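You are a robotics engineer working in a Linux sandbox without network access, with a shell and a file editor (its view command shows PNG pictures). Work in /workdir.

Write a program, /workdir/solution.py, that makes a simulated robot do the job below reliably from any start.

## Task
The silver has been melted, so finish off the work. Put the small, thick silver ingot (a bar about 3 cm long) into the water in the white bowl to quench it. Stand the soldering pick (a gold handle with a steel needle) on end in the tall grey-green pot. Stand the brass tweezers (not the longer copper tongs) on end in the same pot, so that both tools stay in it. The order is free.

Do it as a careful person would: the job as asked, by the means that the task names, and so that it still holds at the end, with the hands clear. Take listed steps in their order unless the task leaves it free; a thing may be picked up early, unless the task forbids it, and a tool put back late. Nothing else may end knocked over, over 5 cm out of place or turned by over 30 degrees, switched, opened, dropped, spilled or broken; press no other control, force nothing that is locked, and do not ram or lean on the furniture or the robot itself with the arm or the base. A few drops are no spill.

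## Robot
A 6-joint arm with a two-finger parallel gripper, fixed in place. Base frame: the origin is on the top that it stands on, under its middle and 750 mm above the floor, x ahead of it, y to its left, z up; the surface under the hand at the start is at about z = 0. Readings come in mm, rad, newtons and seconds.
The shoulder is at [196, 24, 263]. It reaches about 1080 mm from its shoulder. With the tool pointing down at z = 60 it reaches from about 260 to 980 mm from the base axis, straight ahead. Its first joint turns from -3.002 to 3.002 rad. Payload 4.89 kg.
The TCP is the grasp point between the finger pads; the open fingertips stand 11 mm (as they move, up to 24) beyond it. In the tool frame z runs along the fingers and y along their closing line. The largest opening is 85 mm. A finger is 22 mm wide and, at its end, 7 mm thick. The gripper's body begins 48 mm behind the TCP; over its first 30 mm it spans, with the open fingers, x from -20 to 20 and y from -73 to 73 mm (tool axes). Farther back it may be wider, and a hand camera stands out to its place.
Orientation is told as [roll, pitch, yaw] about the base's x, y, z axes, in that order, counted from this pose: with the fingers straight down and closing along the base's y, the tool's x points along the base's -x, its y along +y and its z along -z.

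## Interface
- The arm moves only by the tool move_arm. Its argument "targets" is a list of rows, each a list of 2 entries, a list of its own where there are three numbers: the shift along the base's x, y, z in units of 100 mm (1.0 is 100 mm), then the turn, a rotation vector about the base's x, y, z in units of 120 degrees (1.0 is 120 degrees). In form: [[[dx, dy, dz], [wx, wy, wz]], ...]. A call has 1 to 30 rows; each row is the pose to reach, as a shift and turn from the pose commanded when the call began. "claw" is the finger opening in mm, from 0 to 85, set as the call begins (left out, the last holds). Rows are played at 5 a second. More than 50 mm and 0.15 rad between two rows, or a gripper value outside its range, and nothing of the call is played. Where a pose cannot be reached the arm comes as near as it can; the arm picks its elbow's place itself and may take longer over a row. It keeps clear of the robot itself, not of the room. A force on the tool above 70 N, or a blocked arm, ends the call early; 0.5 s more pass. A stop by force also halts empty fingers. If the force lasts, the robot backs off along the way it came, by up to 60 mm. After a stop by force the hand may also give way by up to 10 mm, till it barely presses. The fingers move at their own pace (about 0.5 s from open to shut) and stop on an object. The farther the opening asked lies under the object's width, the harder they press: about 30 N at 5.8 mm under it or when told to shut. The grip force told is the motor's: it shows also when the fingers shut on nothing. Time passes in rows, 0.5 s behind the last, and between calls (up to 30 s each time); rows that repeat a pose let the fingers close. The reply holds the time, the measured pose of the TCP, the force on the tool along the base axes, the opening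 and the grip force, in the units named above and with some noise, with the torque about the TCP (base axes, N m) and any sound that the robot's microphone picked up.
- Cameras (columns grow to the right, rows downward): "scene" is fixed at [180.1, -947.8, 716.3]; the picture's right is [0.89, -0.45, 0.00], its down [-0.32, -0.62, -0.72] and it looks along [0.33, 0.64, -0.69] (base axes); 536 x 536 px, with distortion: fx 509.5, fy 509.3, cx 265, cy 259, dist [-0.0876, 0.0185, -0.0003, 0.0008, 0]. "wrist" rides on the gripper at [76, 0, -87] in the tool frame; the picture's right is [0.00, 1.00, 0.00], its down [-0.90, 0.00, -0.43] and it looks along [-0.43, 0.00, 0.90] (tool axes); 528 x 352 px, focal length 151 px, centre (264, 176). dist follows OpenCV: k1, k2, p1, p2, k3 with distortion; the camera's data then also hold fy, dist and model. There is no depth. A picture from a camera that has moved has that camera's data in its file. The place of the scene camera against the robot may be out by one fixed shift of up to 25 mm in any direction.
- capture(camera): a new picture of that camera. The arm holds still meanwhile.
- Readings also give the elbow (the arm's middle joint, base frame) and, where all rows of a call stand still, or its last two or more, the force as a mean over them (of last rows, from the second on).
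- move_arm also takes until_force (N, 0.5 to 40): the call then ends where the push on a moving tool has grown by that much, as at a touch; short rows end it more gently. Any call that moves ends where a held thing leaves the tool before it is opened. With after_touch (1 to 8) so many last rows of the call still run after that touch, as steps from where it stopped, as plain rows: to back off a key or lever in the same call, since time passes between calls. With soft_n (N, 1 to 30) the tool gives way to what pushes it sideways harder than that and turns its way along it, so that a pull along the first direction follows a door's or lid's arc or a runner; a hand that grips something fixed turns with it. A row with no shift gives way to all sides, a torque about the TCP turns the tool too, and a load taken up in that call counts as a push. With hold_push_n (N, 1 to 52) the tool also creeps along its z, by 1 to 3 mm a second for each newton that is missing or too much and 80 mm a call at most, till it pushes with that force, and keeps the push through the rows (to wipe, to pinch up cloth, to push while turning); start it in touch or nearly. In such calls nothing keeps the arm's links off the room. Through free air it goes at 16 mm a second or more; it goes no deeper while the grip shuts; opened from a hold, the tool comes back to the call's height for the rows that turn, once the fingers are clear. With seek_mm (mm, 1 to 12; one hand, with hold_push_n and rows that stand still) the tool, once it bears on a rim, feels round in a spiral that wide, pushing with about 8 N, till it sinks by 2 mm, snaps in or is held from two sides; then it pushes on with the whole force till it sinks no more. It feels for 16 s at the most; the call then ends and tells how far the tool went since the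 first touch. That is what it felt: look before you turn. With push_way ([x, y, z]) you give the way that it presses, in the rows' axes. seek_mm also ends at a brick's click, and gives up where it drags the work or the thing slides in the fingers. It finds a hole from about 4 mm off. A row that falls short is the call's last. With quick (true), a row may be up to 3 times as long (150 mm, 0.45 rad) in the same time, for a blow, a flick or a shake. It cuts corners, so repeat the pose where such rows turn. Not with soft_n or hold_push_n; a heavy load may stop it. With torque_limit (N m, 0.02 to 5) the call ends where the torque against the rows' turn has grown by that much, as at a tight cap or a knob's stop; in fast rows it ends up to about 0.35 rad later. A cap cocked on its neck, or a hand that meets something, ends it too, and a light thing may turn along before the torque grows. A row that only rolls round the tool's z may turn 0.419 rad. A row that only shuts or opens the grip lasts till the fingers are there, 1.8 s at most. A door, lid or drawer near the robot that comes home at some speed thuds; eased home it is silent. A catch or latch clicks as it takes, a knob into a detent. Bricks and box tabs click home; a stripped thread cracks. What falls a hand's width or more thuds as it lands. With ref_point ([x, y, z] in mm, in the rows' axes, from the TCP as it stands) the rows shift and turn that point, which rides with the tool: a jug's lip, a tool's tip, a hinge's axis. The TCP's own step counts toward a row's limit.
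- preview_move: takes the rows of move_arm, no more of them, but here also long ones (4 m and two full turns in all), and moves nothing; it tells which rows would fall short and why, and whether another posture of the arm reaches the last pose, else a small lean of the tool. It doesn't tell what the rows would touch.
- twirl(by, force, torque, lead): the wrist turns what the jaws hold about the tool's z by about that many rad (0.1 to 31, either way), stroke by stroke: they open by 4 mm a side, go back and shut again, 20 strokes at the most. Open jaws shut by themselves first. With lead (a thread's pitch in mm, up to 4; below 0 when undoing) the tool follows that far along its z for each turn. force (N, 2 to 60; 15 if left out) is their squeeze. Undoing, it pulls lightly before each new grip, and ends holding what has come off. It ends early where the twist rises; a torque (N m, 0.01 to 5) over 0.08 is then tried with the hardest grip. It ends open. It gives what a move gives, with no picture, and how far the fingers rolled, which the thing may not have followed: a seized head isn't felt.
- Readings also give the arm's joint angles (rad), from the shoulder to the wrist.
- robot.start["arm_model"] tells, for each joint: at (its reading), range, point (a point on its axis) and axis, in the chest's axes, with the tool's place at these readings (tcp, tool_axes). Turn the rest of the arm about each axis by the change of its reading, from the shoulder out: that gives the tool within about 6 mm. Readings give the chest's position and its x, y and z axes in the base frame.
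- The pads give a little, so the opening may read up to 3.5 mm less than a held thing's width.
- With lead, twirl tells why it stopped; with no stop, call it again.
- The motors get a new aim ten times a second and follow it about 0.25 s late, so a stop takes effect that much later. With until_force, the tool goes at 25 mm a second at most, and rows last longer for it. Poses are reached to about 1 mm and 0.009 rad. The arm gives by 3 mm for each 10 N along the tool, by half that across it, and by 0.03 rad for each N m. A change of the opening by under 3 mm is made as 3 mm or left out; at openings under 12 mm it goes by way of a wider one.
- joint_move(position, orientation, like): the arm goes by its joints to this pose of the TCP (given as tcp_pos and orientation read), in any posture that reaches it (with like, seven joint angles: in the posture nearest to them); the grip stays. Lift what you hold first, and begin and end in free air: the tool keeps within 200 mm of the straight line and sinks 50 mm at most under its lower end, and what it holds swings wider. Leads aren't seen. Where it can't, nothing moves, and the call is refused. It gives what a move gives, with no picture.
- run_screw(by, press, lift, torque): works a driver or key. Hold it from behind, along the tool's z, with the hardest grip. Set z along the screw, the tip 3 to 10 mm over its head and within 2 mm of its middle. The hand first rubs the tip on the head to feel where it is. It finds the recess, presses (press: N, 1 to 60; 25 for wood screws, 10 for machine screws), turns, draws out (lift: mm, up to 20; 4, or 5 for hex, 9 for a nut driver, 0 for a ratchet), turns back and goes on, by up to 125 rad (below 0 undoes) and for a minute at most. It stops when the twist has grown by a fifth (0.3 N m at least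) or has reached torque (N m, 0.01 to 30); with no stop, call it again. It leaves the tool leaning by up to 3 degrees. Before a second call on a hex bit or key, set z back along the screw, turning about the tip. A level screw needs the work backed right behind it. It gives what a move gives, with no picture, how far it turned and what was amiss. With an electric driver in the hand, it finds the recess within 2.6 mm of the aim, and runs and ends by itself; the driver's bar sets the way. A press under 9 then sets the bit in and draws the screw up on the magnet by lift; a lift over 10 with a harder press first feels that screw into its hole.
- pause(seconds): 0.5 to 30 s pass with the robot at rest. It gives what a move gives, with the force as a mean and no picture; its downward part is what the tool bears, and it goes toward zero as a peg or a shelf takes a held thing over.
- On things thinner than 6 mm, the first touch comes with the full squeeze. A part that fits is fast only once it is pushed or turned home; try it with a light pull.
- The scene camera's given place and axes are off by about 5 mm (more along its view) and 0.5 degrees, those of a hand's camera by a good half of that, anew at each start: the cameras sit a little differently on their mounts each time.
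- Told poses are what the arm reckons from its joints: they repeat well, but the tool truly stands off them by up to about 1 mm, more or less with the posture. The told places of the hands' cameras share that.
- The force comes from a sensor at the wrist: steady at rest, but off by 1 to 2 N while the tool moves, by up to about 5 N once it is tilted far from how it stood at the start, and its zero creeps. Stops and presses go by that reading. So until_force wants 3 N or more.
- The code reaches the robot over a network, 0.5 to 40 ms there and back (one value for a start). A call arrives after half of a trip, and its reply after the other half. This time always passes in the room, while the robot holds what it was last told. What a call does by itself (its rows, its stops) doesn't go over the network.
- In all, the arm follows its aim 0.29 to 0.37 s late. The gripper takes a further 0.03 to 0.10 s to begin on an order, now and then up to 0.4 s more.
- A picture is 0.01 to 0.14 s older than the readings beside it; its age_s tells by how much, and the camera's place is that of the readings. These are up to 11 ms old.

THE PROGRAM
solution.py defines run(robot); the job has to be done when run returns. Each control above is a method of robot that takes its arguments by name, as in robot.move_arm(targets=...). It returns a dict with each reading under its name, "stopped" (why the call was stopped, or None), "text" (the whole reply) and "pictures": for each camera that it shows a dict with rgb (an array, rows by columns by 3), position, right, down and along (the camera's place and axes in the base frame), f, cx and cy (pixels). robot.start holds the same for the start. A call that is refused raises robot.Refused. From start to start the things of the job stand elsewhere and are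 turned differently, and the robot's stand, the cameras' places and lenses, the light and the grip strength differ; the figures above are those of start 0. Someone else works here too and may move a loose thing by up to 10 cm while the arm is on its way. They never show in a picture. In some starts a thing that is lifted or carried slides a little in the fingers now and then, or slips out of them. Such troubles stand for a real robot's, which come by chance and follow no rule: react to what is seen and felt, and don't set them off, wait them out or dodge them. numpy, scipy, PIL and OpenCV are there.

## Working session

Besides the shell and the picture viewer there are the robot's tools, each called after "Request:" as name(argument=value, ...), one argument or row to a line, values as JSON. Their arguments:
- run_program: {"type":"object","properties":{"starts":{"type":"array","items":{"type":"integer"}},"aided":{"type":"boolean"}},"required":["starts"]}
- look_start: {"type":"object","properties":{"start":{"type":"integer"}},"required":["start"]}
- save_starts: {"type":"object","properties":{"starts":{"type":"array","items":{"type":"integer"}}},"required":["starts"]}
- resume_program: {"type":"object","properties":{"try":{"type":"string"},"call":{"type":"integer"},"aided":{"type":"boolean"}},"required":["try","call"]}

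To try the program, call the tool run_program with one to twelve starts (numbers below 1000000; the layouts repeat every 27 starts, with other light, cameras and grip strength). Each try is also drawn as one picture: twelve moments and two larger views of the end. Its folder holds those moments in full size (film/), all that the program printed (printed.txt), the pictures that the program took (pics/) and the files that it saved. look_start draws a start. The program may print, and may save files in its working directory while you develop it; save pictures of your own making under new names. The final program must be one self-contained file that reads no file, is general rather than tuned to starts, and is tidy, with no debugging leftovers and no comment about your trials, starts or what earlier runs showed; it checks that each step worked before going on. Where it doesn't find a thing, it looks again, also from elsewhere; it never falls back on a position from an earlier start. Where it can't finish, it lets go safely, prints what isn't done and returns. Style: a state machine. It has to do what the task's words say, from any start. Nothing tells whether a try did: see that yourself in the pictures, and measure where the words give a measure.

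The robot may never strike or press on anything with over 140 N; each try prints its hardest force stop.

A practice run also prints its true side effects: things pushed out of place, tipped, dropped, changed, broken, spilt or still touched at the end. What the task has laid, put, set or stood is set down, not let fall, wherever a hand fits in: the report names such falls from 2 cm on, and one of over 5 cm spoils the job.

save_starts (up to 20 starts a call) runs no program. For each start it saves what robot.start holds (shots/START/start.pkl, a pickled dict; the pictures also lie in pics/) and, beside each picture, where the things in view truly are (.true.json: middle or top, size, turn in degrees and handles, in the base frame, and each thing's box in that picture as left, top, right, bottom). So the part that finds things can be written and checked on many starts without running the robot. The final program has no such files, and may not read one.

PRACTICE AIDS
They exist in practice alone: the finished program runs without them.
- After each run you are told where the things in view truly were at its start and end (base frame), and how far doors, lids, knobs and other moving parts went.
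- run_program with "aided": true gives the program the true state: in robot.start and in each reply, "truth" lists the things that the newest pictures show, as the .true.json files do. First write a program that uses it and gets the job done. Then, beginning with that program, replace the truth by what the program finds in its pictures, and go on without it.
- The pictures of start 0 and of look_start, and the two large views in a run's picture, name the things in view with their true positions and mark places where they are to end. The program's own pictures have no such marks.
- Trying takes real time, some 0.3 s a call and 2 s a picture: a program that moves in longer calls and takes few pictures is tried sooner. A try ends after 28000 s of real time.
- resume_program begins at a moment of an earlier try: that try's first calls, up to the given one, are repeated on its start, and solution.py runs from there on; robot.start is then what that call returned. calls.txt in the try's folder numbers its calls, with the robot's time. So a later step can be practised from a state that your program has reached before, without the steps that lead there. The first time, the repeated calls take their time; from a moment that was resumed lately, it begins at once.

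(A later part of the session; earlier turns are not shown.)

Request:
run_program(
  starts=[110,111,112,113,114,115,116,117,118],
  aided=true,
)

```text
start 110: the program ran to its end; ended at 207 s after 160 calls; force stops 0; side effects: none; picture: runs/020_start110/film.png
truly, at the start (base frame, mm): silver ingot middle [430.0, -640.0, 26.0], turned 0.0 degrees; quench bowl middle [467.0, -482.0, 23.0], turned 4.0 degrees; soldering pick middle [273.0, -516.0, 4.0], turned 133.0 degrees; brush pot middle [313.0, -339.0, 43.0], turned -105.0 degrees; brass tweezers middle [229.0, -510.0, 5.0], turned 136.0 degrees; torch igniter button middle [525.0, -365.0, 147.0], slid to -0.0 (shut 0.0, open 5.0); lilac case lid middle [353.0, -222.0, 72.0], turned to -0.0 degrees (shut 0.0, open 105.0); torch gas knob middle [550.0, -365.0, 125.0], turned to 0.0 degrees (shut 0.0, open 120.0); butane can middle [650.0, -180.0, 83.0], turned 0.0 degrees; lilac case middle [353.0, -222.0, 34.0], turned 0.0 degrees; butane blowtorch middle [509.0, -365.0, 72.0], turned 0.0 degrees; steel heat shield middle [205.0, -239.0, 35.0], turned 0.0 degrees; ring cone middle [750.0, -200.0, 39.0], turned 0.0 degrees; third hand swivel middle [179.0, -340.0, 68.0], turned to 0.0 degrees (shut -80.0, open 80.0)
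truly, at the end (base frame, mm): silver ingot middle [430.0, -640.0, 26.0], turned 0.0 degrees; quench bowl middle [467.0, -482.0, 23.0], turned 4.0 degrees; soldering pick middle [334.0, -341.0, 85.0], turned 33.0 degrees; brush pot middle [313.0, -339.0, 43.0], turned -106.0 degrees; brass tweezers middle [320.0, -335.0, 63.0], turned -169.0 degrees; brass tweezers arm middle [319.0, -340.0, 60.0], turned to -0.0 degrees (shut 0.0, open 4.0); lilac case lid middle [353.0, -222.0, 72.0], turned to -0.0 degrees (shut 0.0, open 105.0); third hand swivel middle [179.0, -340.0, 68.0], turned to 0.0 degrees (shut -80.0, open 80.0); torch igniter button middle [525.0, -365.0, 147.0], slid to -0.0 (shut 0.0, open 5.0); lilac case middle [353.0, -222.0, 34.0], turned 0.0 degrees; steel heat shield middle [205.0, -239.0, 35.0], turned 0.0 degrees; third hand arm middle [149.0, -360.0, 69.0], turned to 0.0 degrees (shut -25.0, open 50.0); torch gas knob middle [550.0, -365.0, 125.0], turned to 0.0 degrees (shut 0.0, open 120.0); third hand jaw middle [111.0, -370.0, 76.0], turned to -0.0 degrees (shut 0.0, open 10.0); third hand stand middle [178.0, -340.0, 31.0], turned 0.0 degrees; butane blowtorch middle [509.0, -365.0, 72.0], turned 0.0 degrees
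truly, parts that move: torch igniter button slides from 0 (shut) to 5 (open) mm: -0 at the start, -0 to -0 on the way, -0 at the end; lilac case lid turns from 0 (shut) to 105 (open) degrees: -0 at the start, -0 to -0 on the way, -0 at the end; torch gas knob turns from 0 (shut) to 120 (open) degrees: 0 at the start, 0 to 0 on the way, 0 at the end; third hand swivel turns from -80 (shut) to 80 (open) degrees: 0 at the start, 0 to 0 on the way, 0 at the end; third hand arm turns from -25 (shut) to 50 (open) degrees: 0 at the start, 0 to 0 on the way, 0 at the end; third hand jaw turns from 0 (shut) to 10 (open) degrees: -0 at the start, -0 to -0 on the way, -0 at the end; brass tweezers arm turns from 0 (shut) to 4 (open) degrees: -0 at the start, -0 to -0 on the way, -0 at the end; first silver bezel strip bend turns from 0 (shut) to 80 (open) degrees: 0 at the start, 0 to 0 on the way, 0 at the end

start 111: the program ran to its end; ended at 212 s after 132 calls; force stops 0; side effects: none; picture: runs/020_start111/film.png
truly, at the start (base frame, mm): silver ingot middle [480.0, -640.0, 26.0], turned 0.0 degrees; quench bowl middle [501.0, -500.0, 23.0], turned -46.0 degrees; soldering pick middle [323.0, -516.0, 4.0], turned 133.0 degrees; brush pot middle [436.0, -355.0, 43.0], turned -93.0 degrees; brass tweezers middle [279.0, -510.0, 5.0], turned 136.0 degrees; butane can middle [700.0, -180.0, 83.0], turned 0.0 degrees; torch igniter button middle [575.0, -365.0, 147.0], slid to -0.0 (shut 0.0, open 5.0); lilac case lid middle [403.0, -222.0, 72.0], turned to -0.0 degrees (shut 0.0, open 105.0); torch gas knob middle [600.0, -365.0, 125.0], turned to 0.0 degrees (shut 0.0, open 120.0); lilac case middle [403.0, -222.0, 34.0], turned 0.0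 degrees; butane blowtorch middle [559.0, -365.0, 72.0], turned 0.0 degrees; ring cone middle [800.0, -200.0, 39.0], turned 0.0 degrees; wide silver ring middle [680.0, -390.0, 10.0], turned 0.0 degrees; steel heat shield middle [255.0, -239.0, 35.0], turned 0.0 degrees
truly, at the end (base frame, mm): silver ingot middle [480.0, -640.0, 26.0], turned 0.0 degrees; quench bowl middle [501.0, -500.0, 23.0], turned -46.0 degrees; soldering pick middle [456.0, -356.0, 83.0], turned 19.0 degrees; brush pot middle [436.0, -355.0, 43.0], turned -93.0 degrees; brass tweezers middle [443.0, -351.0, 63.0], turned -166.0 degrees; torch igniter button middle [575.0, -365.0, 147.0], slid to -0.0 (shut 0.0, open 5.0); brass tweezers arm middle [442.0, -356.0, 60.0], turned to -0.0 degrees (shut 0.0, open 4.0); torch gas knob middle [600.0, -365.0, 125.0], turned to 0.0 degrees (shut 0.0, open 120.0); lilac case lid middle [403.0, -222.0, 72.0], turned to -0.0 degrees (shut 0.0, open 105.0); butane blowtorch middle [559.0, -365.0, 72.0], turned 0.0 degrees; lilac case middle [403.0, -222.0, 34.0], turned 0.0 degrees; third hand swivel middle [229.0, -340.0, 68.0], turned to 0.0 degrees (shut -80.0, open 80.0); steel heat shield middle [255.0, -239.0, 35.0], turned 0.0 degrees; silver star plate middle [385.0, -480.0, 0.0], turned 0.0 degrees; third hand arm middle [199.0, -360.0, 69.0], turned to 0.0 degrees (shut -25.0, open 50.0); silver star plate middle [324.0, -464.0, 0.0], turned 0.0 degrees
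truly, parts that move: torch igniter button slides from 0 (shut) to 5 (open) mm: -0 at the start, -0 to -0 on the way, -0 at the end; lilac case lid turns from 0 (shut) to 105 (open) degrees: -0 at the start, -0 to -0 on the way, -0 at the end; torch gas knob turns from 0 (shut) to 120 (open) degrees: 0 at the start, 0 to 0 on the way, 0 at the end; fourth silver bezel strip bend turns from 0 (shut) to 80 (open) degrees: 0 at the start, 0 to 0 on the way, 0 at the end; third silver bezel strip bend turns from 0 (shut) to 80 (open) degrees: 0 at the start, 0 to 0 on the way, 0 at the end; third hand swivel turns from -80 (shut) to 80 (open) degrees: 0 at the start, 0 to 0 on the way, 0 at the end; third hand arm turns from -25 (shut) to 50 (open) degrees: 0 at the start, 0 to 0 on the way, 0 at the end; brass tweezers arm turns from 0 (shut) to 4 (open) degrees: -0 at the start, -0 to -0 on the way, -0 at the end

start 112: the program ran to its end; ended at 253 s after 196 calls; force stops 0; side effects: brush pot was pushed out of place; picture: runs/020_start112/film.png
truly, at the start (base frame, mm): silver ingot middle [530.0, -640.0, 26.0], turned 0.0 degrees; quench bowl middle [658.0, -576.0, 23.0], turned 96.0 degrees; soldering pick middle [373.0, -516.0, 4.0], turned 133.0 degrees; brush pot middle [497.0, -557.0, 43.0], turned -79.0 degrees; brass tweezers middle [329.0, -510.0, 5.0], turned 136.0 degrees; third hand jaw middle [211.0, -370.0, 76.0], turned to -0.0 degrees (shut 0.0, open 10.0); third hand arm middle [249.0, -360.0, 69.0], turned to 0.0 degrees (shut -25.0, open 50.0); third hand swivel middle [279.0, -340.0, 68.0], turned to 0.0 degrees (shut -80.0, open 80.0); brass tweezers arm middle [323.0, -511.0, 5.0], turned to -0.0 degrees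 (shut 0.0, open 4.0); short silver offcut middle [322.0, -556.0, 0.0], turned 0.0 degrees; long silver offcut middle [319.0, -570.0, 0.0], turned 0.0 degrees; soldering block middle [94.0, -542.0, 36.0], turned 21.0 degrees; silver star plate middle [374.0, -464.0, 0.0], turned 0.0 degrees; silver bezel strip middle [346.0, -622.0, 1.0], turned 0.0 degrees; first silver bezel strip bend middle [364.0, -614.0, 0.0], turned to 0.0 degrees (shut 0.0, open 80.0); soldering board middle [85.0, -499.0, 22.0], turned 0.0 degrees
truly, at the end (base frame, mm): silver ingot middle [530.0, -640.0, 26.0], turned 0.0 degrees; quench bowl middle [658.0, -576.0, 23.0], turned 96.0 degrees; soldering pick middle [579.0, -518.0, 80.0], turned 72.0 degrees; brush pot middle [567.0, -532.0, 43.0], turned -78.0 degrees; brass tweezers middle [565.0, -523.0, 63.0], turned -114.0 degrees; torch igniter button middle [625.0, -365.0, 147.0], slid to -0.0 (shut 0.0, open 5.0); brass tweezers arm middle [568.0, -527.0, 60.0], turned to -0.0 degrees (shut 0.0, open 4.0); torch gas knob middle [650.0, -365.0, 125.0], turned to 0.0 degrees (shut 0.0, open 120.0); butane blowtorch middle [609.0, -365.0, 72.0], turned 0.0 degrees; thin silver offcut middle [464.0, -503.0, 0.0], turned 0.0 degrees; short silver wire middle [449.0, -517.0, 0.0], turned 0.0 degrees; silver star plate middle [435.0, -480.0, 0.0], turned 0.0 degrees; charcoal block middle [530.0, -640.0, 10.0], turned 0.0 degrees; silver star plate middle [406.0, -486.0, 0.0], turned 0.0 degrees; fourth silver bezel strip bend middle [409.0, -592.0, 2.0], turned to 0.0 degrees (shut 0.0, open 80.0); third silver bezel strip bend middle [396.0, -598.0, 1.0], turned to 0.0 degrees (shut 0.0, open 80.0)
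truly, parts that move: third hand jaw turns from 0 (shut) to 10 (open) degrees: -0 at the start, -0 to -0 on the way, -0 at the end; third hand arm turns from -25 (shut) to 50 (open) degrees: 0 at the start, 0 to 0 on the way, 0 at the end; third hand swivel turns from -80 (shut) to 80 (open) degrees: 0 at the start, 0 to 0 on the way, 0 at the end; brass tweezers arm turns from 0 (shut) to 4 (open) degrees: -0 at the start, -0 to 3.6 on the way, -0 at the end; first silver bezel strip bend turns from 0 (shut) to 80 (open) degrees: 0 at the start, 0 to 0 on the way, 0 at the end; torch igniter button slides from 0 (shut) to 5 (open) mm: -0 at the start, -0 to -0 on the way, -0 at the end; torch gas knob turns from 0 (shut) to 120 (open) degrees: 0 at the start, 0 to 0 on the way, 0 at the end; lilac case lid turns from 0 (shut) to 105 (open) degrees: -0 at the start, -0 to -0 on the way, -0 at the end

start 113: the program ran to its end; ended at 250 s after 184 calls; force stops 0; side effects: none; picture: runs/020_start113/film.png
truly, at the start (base frame, mm): silver ingot middle [480.0, -640.0, 26.0], turned 0.0 degrees; quench bowl middle [548.0, -534.0, 23.0], turned 68.0 degrees; soldering pick middle [323.0, -516.0, 4.0], turned 133.0 degrees; brush pot middle [429.0, -499.0, 43.0], turned 108.0 degrees; brass tweezers middle [279.0, -510.0, 5.0], turned 136.0 degrees; third hand jaw middle [161.0, -370.0, 76.0], turned to -0.0 degrees (shut 0.0, open 10.0); soldering block middle [44.0, -542.0, 36.0], turned 21.0 degrees; soldering board middle [35.0, -499.0, 22.0], turned 0.0 degrees; wire rack middle [23.0, -507.0, 7.0], turned 0.0 degrees; third hand arm middle [199.0, -360.0, 69.0], turned to 0.0 degrees (shut -25.0, open 50.0); steel stake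 middle [-85.0, -612.0, 55.0], turned 0.0 degrees; clear pot middle [-43.0, -618.0, 39.0], turned 0.0 degrees; third hand swivel middle [229.0, -340.0, 68.0], turned to 0.0 degrees (shut -80.0, open 80.0); flux dish middle [0.0, -270.0, 10.0], turned 0.0 degrees; third hand stand middle [228.0, -340.0, 31.0], turned 0.0 degrees; brass tweezers arm middle [273.0, -511.0, 5.0], turned to -0.0 degrees (shut 0.0, open 4.0)
truly, at the end (base frame, mm): silver ingot middle [480.0, -640.0, 26.0], turned 0.0 degrees; quench bowl middle [548.0, -534.0, 23.0], turned 68.0 degrees; soldering pick middle [459.0, -461.0, 83.0], turned 87.0 degrees; brush pot middle [469.0, -478.0, 43.0], turned 111.0 degrees; brass tweezers middle [466.0, -471.0, 63.0], turned -81.0 degrees; brass tweezers arm middle [471.0, -472.0, 60.0], turned to -0.0 degrees (shut 0.0, open 4.0); torch igniter button middle [575.0, -365.0, 147.0], slid to -0.0 (shut 0.0, open 5.0); torch gas knob middle [600.0, -365.0, 125.0], turned to 0.0 degrees (shut 0.0, open 120.0); butane blowtorch middle [559.0, -365.0, 72.0], turned 0.0 degrees; thin silver offcut middle [414.0, -503.0, 0.0], turned 0.0 degrees; silver star plate middle [385.0, -480.0, 0.0], turned 0.0 degrees; silver star plate middle [356.0, -486.0, 0.0], turned 0.0 degrees; silver star plate middle [324.0, -464.0, 0.0], turned 0.0 degrees; fourth silver bezel strip bend middle [359.0, -592.0, 2.0], turned to 0.0 degrees (shut 0.0, open 80.0); third silver bezel strip bend middle [346.0, -598.0, 1.0], turned to 0.0 degrees (shut 0.0, open 80.0); third hand swivel middle [229.0, -340.0, 68.0], turned to 0.0 degrees (shut -80.0, open 80.0)
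truly, parts that move: third hand jaw turns from 0 (shut) to 10 (open) degrees: -0 at the start, -0 to -0 on the way, -0 at the end; third hand arm turns from -25 (shut) to 50 (open) degrees: 0 at the start, 0 to 0 on the way, 0 at the end; third hand swivel turns from -80 (shut) to 80 (open) degrees: 0 at the start, 0 to 0 on the way, 0 at the end; brass tweezers arm turns from 0 (shut) to 4 (open) degrees: -0 at the start, -0 to 0.9 on the way, -0 at the end; torch igniter button slides from 0 (shut) to 5 (open) mm: -0 at the start, -0 to -0 on the way, -0 at the end; torch gas knob turns from 0 (shut) to 120 (open) degrees: 0 at the start, 0 to 0 on the way, 0 at the end; lilac case lid turns from 0 (shut) to 105 (open) degrees: -0 at the start, -0 to -0 on the way, -0 at the end; fourth silver bezel strip bend turns from 0 (shut) to 80 (open) degrees: 0 at the start, 0 to 0 on the way, 0 at the end

start 114: the program ran to its end; ended at 257 s after 188 calls; force stops 0; side effects: none; picture: runs/020_start114/film.png
truly, at the start (base frame, mm): silver ingot middle [480.0, -640.0, 26.0], turned 0.0 degrees; quench bowl middle [609.0, -560.0, 23.0], turned 69.0 degrees; soldering pick middle [323.0, -516.0, 4.0], turned 133.0 degrees; brush pot middle [487.0, -468.0, 43.0], turned -24.0 degrees; brass tweezers middle [279.0, -510.0, 5.0], turned 136.0 degrees; third hand jaw middle [161.0, -370.0, 76.0], turned to -0.0 degrees (shut 0.0, open 10.0); third hand arm middle [199.0, -360.0, 69.0], turned to 0.0 degrees (shut -25.0, open 50.0); third hand swivel middle [229.0, -340.0, 68.0], turned to 0.0 degrees (shut -80.0, open 80.0); brass tweezers arm middle [273.0, -511.0, 5.0], turned to -0.0 degrees (shut 0.0, open 4.0); third hand stand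 middle [228.0, -340.0, 31.0], turned 0.0 degrees; soldering block middle [44.0, -542.0, 36.0], turned 21.0 degrees; silver star plate middle [324.0, -464.0, 0.0], turned 0.0 degrees; short silver offcut middle [272.0, -556.0, 0.0], turned 0.0 degrees; long silver offcut middle [269.0, -570.0, 0.0], turned 0.0 degrees; soldering board middle [35.0, -499.0, 22.0], turned 0.0 degrees; silver star plate middle [356.0, -486.0, 0.0], turned 0.0 degrees
truly, at the end (base frame, mm): silver ingot middle [480.0, -640.0, 26.0], turned 0.0 degrees; quench bowl middle [609.0, -560.0, 23.0], turned 69.0 degrees; soldering pick middle [535.0, -426.0, 82.0], turned 28.0 degrees; brush pot middle [515.0, -428.0, 43.0], turned -24.0 degrees; brass tweezers middle [521.0, -422.0, 63.0], turned -153.0 degrees; torch igniter button middle [575.0, -365.0, 147.0], slid to -0.0 (shut 0.0, open 5.0); torch gas knob middle [600.0, -365.0, 125.0], turned to 0.0 degrees (shut 0.0, open 120.0); butane blowtorch middle [559.0, -365.0, 72.0], turned 0.0 degrees; lilac case lid middle [403.0, -222.0, 72.0], turned to -0.0 degrees (shut 0.0, open 105.0); thin silver offcut middle [414.0, -503.0, 0.0], turned 0.0 degrees; wide silver ring middle [680.0, -390.0, 10.0], turned 0.0 degrees; silver star plate middle [385.0, -480.0, 0.0], turned 0.0 degrees; narrow silver ring middle [680.0, -435.0, 7.0], turned 0.0 degrees; lilac case middle [403.0, -222.0, 34.0], turned 0.0 degrees; silver star plate middle [356.0, -486.0, 0.0], turned 0.0 degrees; blackened silver ring middle [712.0, -440.0, 8.0], turned 0.0 degrees
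truly, parts that move: third hand jaw turns from 0 (shut) to 10 (open) degrees: -0 at the start, -0 to -0 on the way, -0 at the end; third hand arm turns from -25 (shut) to 50 (open) degrees: 0 at the start, 0 to 0 on the way, 0 at the end; third hand swivel turns from -80 (shut) to 80 (open) degrees: 0 at the start, 0 to 0 on the way, 0 at the end; brass tweezers arm turns from 0 (shut) to 4 (open) degrees: -0 at the start, -0 to 0.1 on the way, -0 at the end; torch igniter button slides from 0 (shut) to 5 (open) mm: -0 at the start, -0 to -0 on the way, -0 at the end; torch gas knob turns from 0 (shut) to 120 (open) degrees: 0 at the start, 0 to 0 on the way, 0 at the end; lilac case lid turns from 0 (shut) to 105 (open) degrees: -0 at the start, -0 to -0 on the way, -0 at the end; fourth silver bezel strip bend turns from 0 (shut) to 80 (open) degrees: 0 at the start, 0 to 0 on the way, 0 at the end

start 115: the program ran to its end; ended at 220 s after 165 calls; force stops 0; side effects: none; picture: runs/020_start115/film.png
truly, at the start (base frame, mm): silver ingot middle [480.0, -640.0, 26.0], turned 0.0 degrees; quench bowl middle [648.0, -563.0, 23.0], turned 20.0 degrees; soldering pick middle [323.0, -516.0, 4.0], turned 133.0 degrees; brush pot middle [456.0, -416.0, 43.0], turned 170.0 degrees; brass tweezers middle [279.0, -510.0, 5.0], turned 136.0 degrees; third hand swivel middle [229.0, -340.0, 68.0], turned to 0.0 degrees (shut -80.0, open 80.0); third hand arm middle [199.0, -360.0, 69.0], turned to 0.0 degrees (shut -25.0, open 50.0); third hand jaw middle [161.0, -370.0, 76.0], turned to -0.0 degrees (shut 0.0, open 10.0); lilac case lid middle [403.0, -222.0, 72.0], turned to -0.0 degrees (shut 0.0, open 105.0); third hand stand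 middle [228.0, -340.0, 31.0], turned 0.0 degrees; steel heat shield middle [255.0, -239.0, 35.0], turned 0.0 degrees; torch igniter button middle [575.0, -365.0, 147.0], slid to -0.0 (shut 0.0, open 5.0); silver star plate middle [324.0, -464.0, 0.0], turned 0.0 degrees; lilac case middle [403.0, -222.0, 34.0], turned 0.0 degrees; brass tweezers arm middle [273.0, -511.0, 5.0], turned to -0.0 degrees (shut 0.0, open 4.0); torch gas knob middle [600.0, -365.0, 125.0], turned to 0.0 degrees (shut 0.0, open 120.0)
truly, at the end (base frame, mm): silver ingot middle [480.0, -640.0, 26.0], turned 0.0 degrees; quench bowl middle [648.0, -563.0, 23.0], turned 20.0 degrees; soldering pick middle [476.0, -418.0, 83.0], turned -30.0 degrees; brush pot middle [456.0, -416.0, 43.0], turned 170.0 degrees; brass tweezers middle [463.0, -418.0, 63.0], turned 157.0 degrees; torch igniter button middle [575.0, -365.0, 147.0], slid to -0.0 (shut 0.0, open 5.0); torch gas knob middle [600.0, -365.0, 125.0], turned to 0.0 degrees (shut 0.0, open 120.0); brass tweezers arm middle [460.0, -422.0, 60.0], turned to -0.0 degrees (shut 0.0, open 4.0); butane blowtorch middle [559.0, -365.0, 72.0], turned 0.0 degrees; lilac case lid middle [403.0, -222.0, 72.0], turned to -0.0 degrees (shut 0.0, open 105.0); silver star plate middle [385.0, -480.0, 0.0], turned -1.0 degrees; lilac case middle [403.0, -222.0, 34.0], turned 0.0 degrees; silver star plate middle [324.0, -464.0, 0.0], turned 0.0 degrees; wide silver ring middle [680.0, -390.0, 10.0], turned 0.0 degrees; narrow silver ring middle [680.0, -435.0, 7.0], turned 0.0 degrees; third hand swivel middle [229.0, -340.0, 68.0], turned to 0.0 degrees (shut -80.0, open 80.0)
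truly, parts that move: third hand swivel turns from -80 (shut) to 80 (open) degrees: 0 at the start, 0 to 0 on the way, 0 at the end; third hand arm turns from -25 (shut) to 50 (open) degrees: 0 at the start, 0 to 0 on the way, 0 at the end; third hand jaw turns from 0 (shut) to 10 (open) degrees: -0 at the start, -0 to -0 on the way, -0 at the end; lilac case lid turns from 0 (shut) to 105 (open) degrees: -0 at the start, -0 to -0 on the way, -0 at the end; torch igniter button slides from 0 (shut) to 5 (open) mm: -0 at the start, -0 to -0 on the way, -0 at the end; brass tweezers arm turns from 0 (shut) to 4 (open) degrees: -0 at the start, -0 to 3.6 on the way, -0 at the end; torch gas knob turns from 0 (shut) to 120 (open) degrees: 0 at the start, 0 to 0 on the way, 0 at the end; first silver bezel strip bend turns from 0 (shut) to 80 (open) degrees: 0 at the start, 0 to 0 on the way, 0 at the end

start 116: the program ran to its end; ended at 245 s after 173 calls; force stops 0; side effects: none; picture: runs/020_start116/film.png
truly, at the start (base frame, mm): silver ingot middle [480.0, -640.0, 26.0], turned 0.0 degrees; quench bowl middle [632.0, -636.0, 23.0], turned -150.0 degrees; soldering pick middle [323.0, -516.0, 4.0], turned 133.0 degrees; brush pot middle [316.0, -380.0, 43.0], turned -27.0 degrees; brass tweezers middle [279.0, -510.0, 5.0], turned 136.0 degrees; torch igniter button middle [575.0, -365.0, 147.0], slid to -0.0 (shut 0.0, open 5.0); lilac case lid middle [403.0, -222.0, 72.0], turned to -0.0 degrees (shut 0.0, open 105.0); torch gas knob middle [600.0, -365.0, 125.0], turned to 0.0 degrees (shut 0.0, open 120.0); lilac case middle [403.0, -222.0, 34.0], turned 0.0 degrees; butane blowtorch middle [559.0, -365.0, 72.0], turned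 0.0 degrees; steel heat shield middle [255.0, -239.0, 35.0], turned 0.0 degrees; third hand swivel middle [229.0, -340.0, 68.0], turned to 0.0 degrees (shut -80.0, open 80.0); third hand arm middle [199.0, -360.0, 69.0], turned to 0.0 degrees (shut -25.0, open 50.0); butane can middle [700.0, -180.0, 83.0], turned 0.0 degrees; third hand jaw middle [161.0, -370.0, 76.0], turned to -0.0 degrees (shut 0.0, open 10.0); third hand stand middle [228.0, -340.0, 31.0], turned 0.0 degrees
truly, at the end (base frame, mm): silver ingot middle [480.0, -640.0, 26.0], turned 0.0 degrees; quench bowl middle [632.0, -636.0, 23.0], turned -150.0 degrees; soldering pick middle [336.0, -385.0, 85.0], turned 12.0 degrees; brush pot middle [316.0, -380.0, 43.0], turned -27.0 degrees; brass tweezers middle [324.0, -376.0, 64.0], turned 173.0 degrees; brass tweezers arm middle [321.0, -380.0, 60.0], turned to -0.0 degrees (shut 0.0, open 4.0); third hand swivel middle [229.0, -340.0, 68.0], turned to 0.0 degrees (shut -80.0, open 80.0); third hand arm middle [199.0, -360.0, 69.0], turned to 0.0 degrees (shut -25.0, open 50.0); lilac case lid middle [403.0, -222.0, 72.0], turned to -0.0 degrees (shut 0.0, open 105.0); third hand jaw middle [161.0, -370.0, 76.0], turned to -0.0 degrees (shut 0.0, open 10.0); steel heat shield middle [255.0, -239.0, 35.0], turned 0.0 degrees; third hand stand middle [228.0, -340.0, 31.0], turned 0.0 degrees; lilac case middle [403.0, -222.0, 34.0], turned 0.0 degrees; torch igniter button middle [575.0, -365.0, 147.0], slid to -0.0 (shut 0.0, open 5.0); silver star plate middle [324.0, -464.0, 0.0], turned 0.0 degrees; silver star plate middle [356.0, -486.0, 0.0], turned 0.0 degrees
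truly, parts that move: torch igniter button slides from 0 (shut) to 5 (open) mm: -0 at the start, -0 to -0 on the way, -0 at the end; lilac case lid turns from 0 (shut) to 105 (open) degrees: -0 at the start, -0 to -0 on the way, -0 at the end; torch gas knob turns from 0 (shut) to 120 (open) degrees: 0 at the start, 0 to 0 on the way, 0 at the end; third hand swivel turns from -80 (shut) to 80 (open) degrees: 0 at the start, 0 to 0 on the way, 0 at the end; third hand arm turns from -25 (shut) to 50 (open) degrees: 0 at the start, 0 to 0 on the way, 0 at the end; third hand jaw turns from 0 (shut) to 10 (open) degrees: -0 at the start, -0 to -0 on the way, -0 at the end; fourth silver bezel strip bend turns from 0 (shut) to 80 (open) degrees: 0 at the start, 0 to 0 on the way, 0 at the end; third silver bezel strip bend turns from 0 (shut) to 80 (open) degrees: 0 at the start, 0 to 0 on the way, 0 at the end

start 117: the program ran to its end; ended at 252 s after 167 calls; force stops 0; side effects: brush pot was pushed out of place; picture: runs/020_start117/film.png
truly, at the start (base frame, mm): silver ingot middle [480.0, -640.0, 26.0], turned 0.0 degrees; quench bowl middle [624.0, -640.0, 23.0], turned 161.0 degrees; soldering pick middle [323.0, -516.0, 4.0], turned 133.0 degrees; brush pot middle [419.0, -433.0, 43.0], turned -176.0 degrees; brass tweezers middle [279.0, -510.0, 5.0], turned 136.0 degrees; third hand jaw middle [161.0, -370.0, 76.0], turned to -0.0 degrees (shut 0.0, open 10.0); third hand arm middle [199.0, -360.0, 69.0], turned to 0.0 degrees (shut -25.0, open 50.0); third hand swivel middle [229.0, -340.0, 68.0], turned to 0.0 degrees (shut -80.0, open 80.0); third hand stand middle [228.0, -340.0, 31.0], turned 0.0 degrees;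 steel heat shield middle [255.0, -239.0, 35.0], turned 0.0 degrees; soldering block middle [44.0, -542.0, 36.0], turned 21.0 degrees; soldering board middle [35.0, -499.0, 22.0], turned 0.0 degrees; brass tweezers arm middle [273.0, -511.0, 5.0], turned to -0.0 degrees (shut 0.0, open 4.0); silver star plate middle [324.0, -464.0, 0.0], turned 0.0 degrees; wire rack middle [23.0, -507.0, 7.0], turned 0.0 degrees; lilac case lid middle [403.0, -222.0, 72.0], turned to -0.0 degrees (shut 0.0, open 105.0)
truly, at the end (base frame, mm): silver ingot middle [480.0, -640.0, 26.0], turned 0.0 degrees; quench bowl middle [624.0, -640.0, 23.0], turned 161.0 degrees; soldering pick middle [476.0, -396.0, 85.0], turned 90.0 degrees; brush pot middle [469.0, -416.0, 43.0], turned -177.0 degrees; brass tweezers middle [466.0, -408.0, 63.0], turned -97.0 degrees; torch igniter button middle [575.0, -365.0, 147.0], slid to -0.0 (shut 0.0, open 5.0); brass tweezers arm middle [471.0, -410.0, 60.0], turned to -0.0 degrees (shut 0.0, open 4.0); torch gas knob middle [600.0, -365.0, 125.0], turned to 0.0 degrees (shut 0.0, open 120.0); butane blowtorch middle [559.0, -365.0, 72.0], turned 0.0 degrees; lilac case lid middle [403.0, -222.0, 72.0], turned to -0.0 degrees (shut 0.0, open 105.0); silver star plate middle [385.0, -480.0, 0.0], turned 0.0 degrees; thin silver offcut middle [414.0, -503.0, 0.0], turned 0.0 degrees; silver star plate middle [356.0, -486.0, 0.0], turned 0.0 degrees; third hand swivel middle [229.0, -340.0, 68.0], turned to 0.0 degrees (shut -80.0, open 80.0); silver star plate middle [324.0, -464.0, 0.0], turned 0.0 degrees; short silver wire middle [399.0, -517.0, 0.0], turned 0.0 degrees
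truly, parts that move: third hand jaw turns from 0 (shut) to 10 (open) degrees: -0 at the start, -0 to -0 on the way, -0 at the end; third hand arm turns from -25 (shut) to 50 (open) degrees: 0 at the start, 0 to 0 on the way, 0 at the end; third hand swivel turns from -80 (shut) to 80 (open) degrees: 0 at the start, 0 to 0 on the way, 0 at the end; brass tweezers arm turns from 0 (shut) to 4 (open) degrees: -0 at the start, -0 to 1.5 on the way, -0 at the end; lilac case lid turns from 0 (shut) to 105 (open) degrees: -0 at the start, -0 to -0 on the way, -0 at the end; torch igniter button slides from 0 (shut) to 5 (open) mm: -0 at the start, -0 to -0 on the way, -0 at the end; torch gas knob turns from 0 (shut) to 120 (open) degrees: 0 at the start, 0 to 0 on the way, 0 at the end; vice jaw slides from 0 (shut) to 38 (open) mm: 0 at the start, 0 to 0 on the way, 0 at the end

start 118: the program ran to its end; ended at 308 s after 201 calls; force stops 0; side effects: none; picture: runs/020_start118/film.png
truly, at the start (base frame, mm): silver ingot middle [430.0, -640.0, 26.0], turned 0.0 degrees; quench bowl middle [570.0, -624.0, 23.0], turned 163.0 degrees; soldering pick middle [273.0, -516.0, 4.0], turned 133.0 degrees; brush pot middle [390.0, -395.0, 43.0], turned -141.0 degrees; brass tweezers middle [229.0, -510.0, 5.0], turned 136.0 degrees; torch igniter button middle [525.0, -365.0, 147.0], slid to -0.0 (shut 0.0, open 5.0); torch gas knob middle [550.0, -365.0, 125.0], turned to 0.0 degrees (shut 0.0, open 120.0); butane can middle [650.0, -180.0, 83.0], turned 0.0 degrees; butane blowtorch middle [509.0, -365.0, 72.0], turned 0.0 degrees; lilac case lid middle [353.0, -222.0, 72.0], turned to -0.0 degrees (shut 0.0, open 105.0); lilac case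 middle [353.0, -222.0, 34.0], turned 0.0 degrees; wide silver ring middle [630.0, -390.0, 10.0], turned 0.0 degrees; ring cone middle [750.0, -200.0, 39.0], turned 0.0 degrees
truly, at the end (base frame, mm): silver ingot middle [430.0, -640.0, 26.0], turned 0.0 degrees; quench bowl middle [570.0, -624.0, 23.0], turned 163.0 degrees; soldering pick middle [406.0, -408.0, 83.0], turned -68.0 degrees; brush pot middle [390.0, -395.0, 43.0], turned -141.0 degrees; brass tweezers middle [395.0, -400.0, 63.0], turned 122.0 degrees; torch igniter button middle [525.0, -365.0, 147.0], slid to -0.0 (shut 0.0, open 5.0); torch gas knob middle [550.0, -365.0, 125.0], turned to 0.0 degrees (shut 0.0, open 120.0); brass tweezers arm middle [391.0, -401.0, 60.0], turned to -0.0 degrees (shut 0.0, open 4.0); butane blowtorch middle [509.0, -365.0, 72.0], turned 0.0 degrees; lilac case lid middle [353.0, -222.0, 72.0], turned to -0.0 degrees (shut 0.0, open 105.0); silver star plate middle [335.0, -480.0, 0.0], turned 0.0 degrees; silver star plate middle [307.0, -486.0, 0.0], turned 0.0 degrees; silver star plate middle [274.0, -464.0, 0.0], turned 0.0 degrees; lilac case middle [353.0, -222.0, 34.0], turned 0.0 degrees; third hand swivel middle [179.0, -340.0, 68.0], turned to 0.0 degrees (shut -80.0, open 80.0); wide silver ring middle [630.0, -390.0, 10.0], turned 0.0 degrees
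truly, parts that move: torch igniter button slides from 0 (shut) to 5 (open) mm: -0 at the start, -0 to -0 on the way, -0 at the end; torch gas knob turns from 0 (shut) to 120 (open) degrees: 0 at the start, 0 to 0 on the way, 0 at the end; lilac case lid turns from 0 (shut) to 105 (open) degrees: -0 at the start, -0 to -0 on the way, -0 at the end; fourth silver bezel strip bend turns from 0 (shut) to 80 (open) degrees: 0 at the start, 0 to 0 on the way, 0 at the end; third silver bezel strip bend turns from 0 (shut) to 80 (open) degrees: 0 at the start, 0 to 0 on the way, 0 at the end; brass tweezers arm turns from 0 (shut) to 4 (open) degrees: -0 at the start, -0 to 3.6 on the way, -0 at the end; second silver bezel strip bend turns from 0 (shut) to 80 (open) degrees: 0 at the start, 0 to 0 on the way, 0 at the end; third hand swivel turns from -80 (shut) to 80 (open) degrees: 0 at the start, 0 to 0 on the way, 0 at the end
```

```bash
cd /workdir && ls && cat build.sh && wc -l src/*.py && ls runs | tail -30
```

```text
build.sh
final.py
pics
runs
shots
solution.py
src
start0
tmp
cd /workdir; cat src/[a-z]_*.py > final.py
case "$1" in final) cp final.py solution.py;; dev) cat final.py src/dev.py > solution.py;; *) cat final.py src/dev.py "$1" > solution.py;; esac
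python3 -c "import solution" && wc -l solution.py
   21 src/a_head.py
  263 src/b_arm.py
  183 src/c_view.py
   62 src/collect.py
  336 src/d_find.py
   69 src/dev.py
  193 src/e_plan.py
  190 src/f_scout.py
  277 src/g_job.py
 1594 total
017_start123456
017_start2002
017_start234567
017_start30303
017_start345678
017_start40404
017_start456789
017_start567890
017_start678901
017_start789012
017_start999999
018_start100
018_start101
018_start102
018_start103
018_start104
018_start105
019_start100
019_start102
019_start104
019_start105
020_start110
020_start111
020_start112
020_start113
020_start114
020_start115
020_start116
020_start117
020_start118
```

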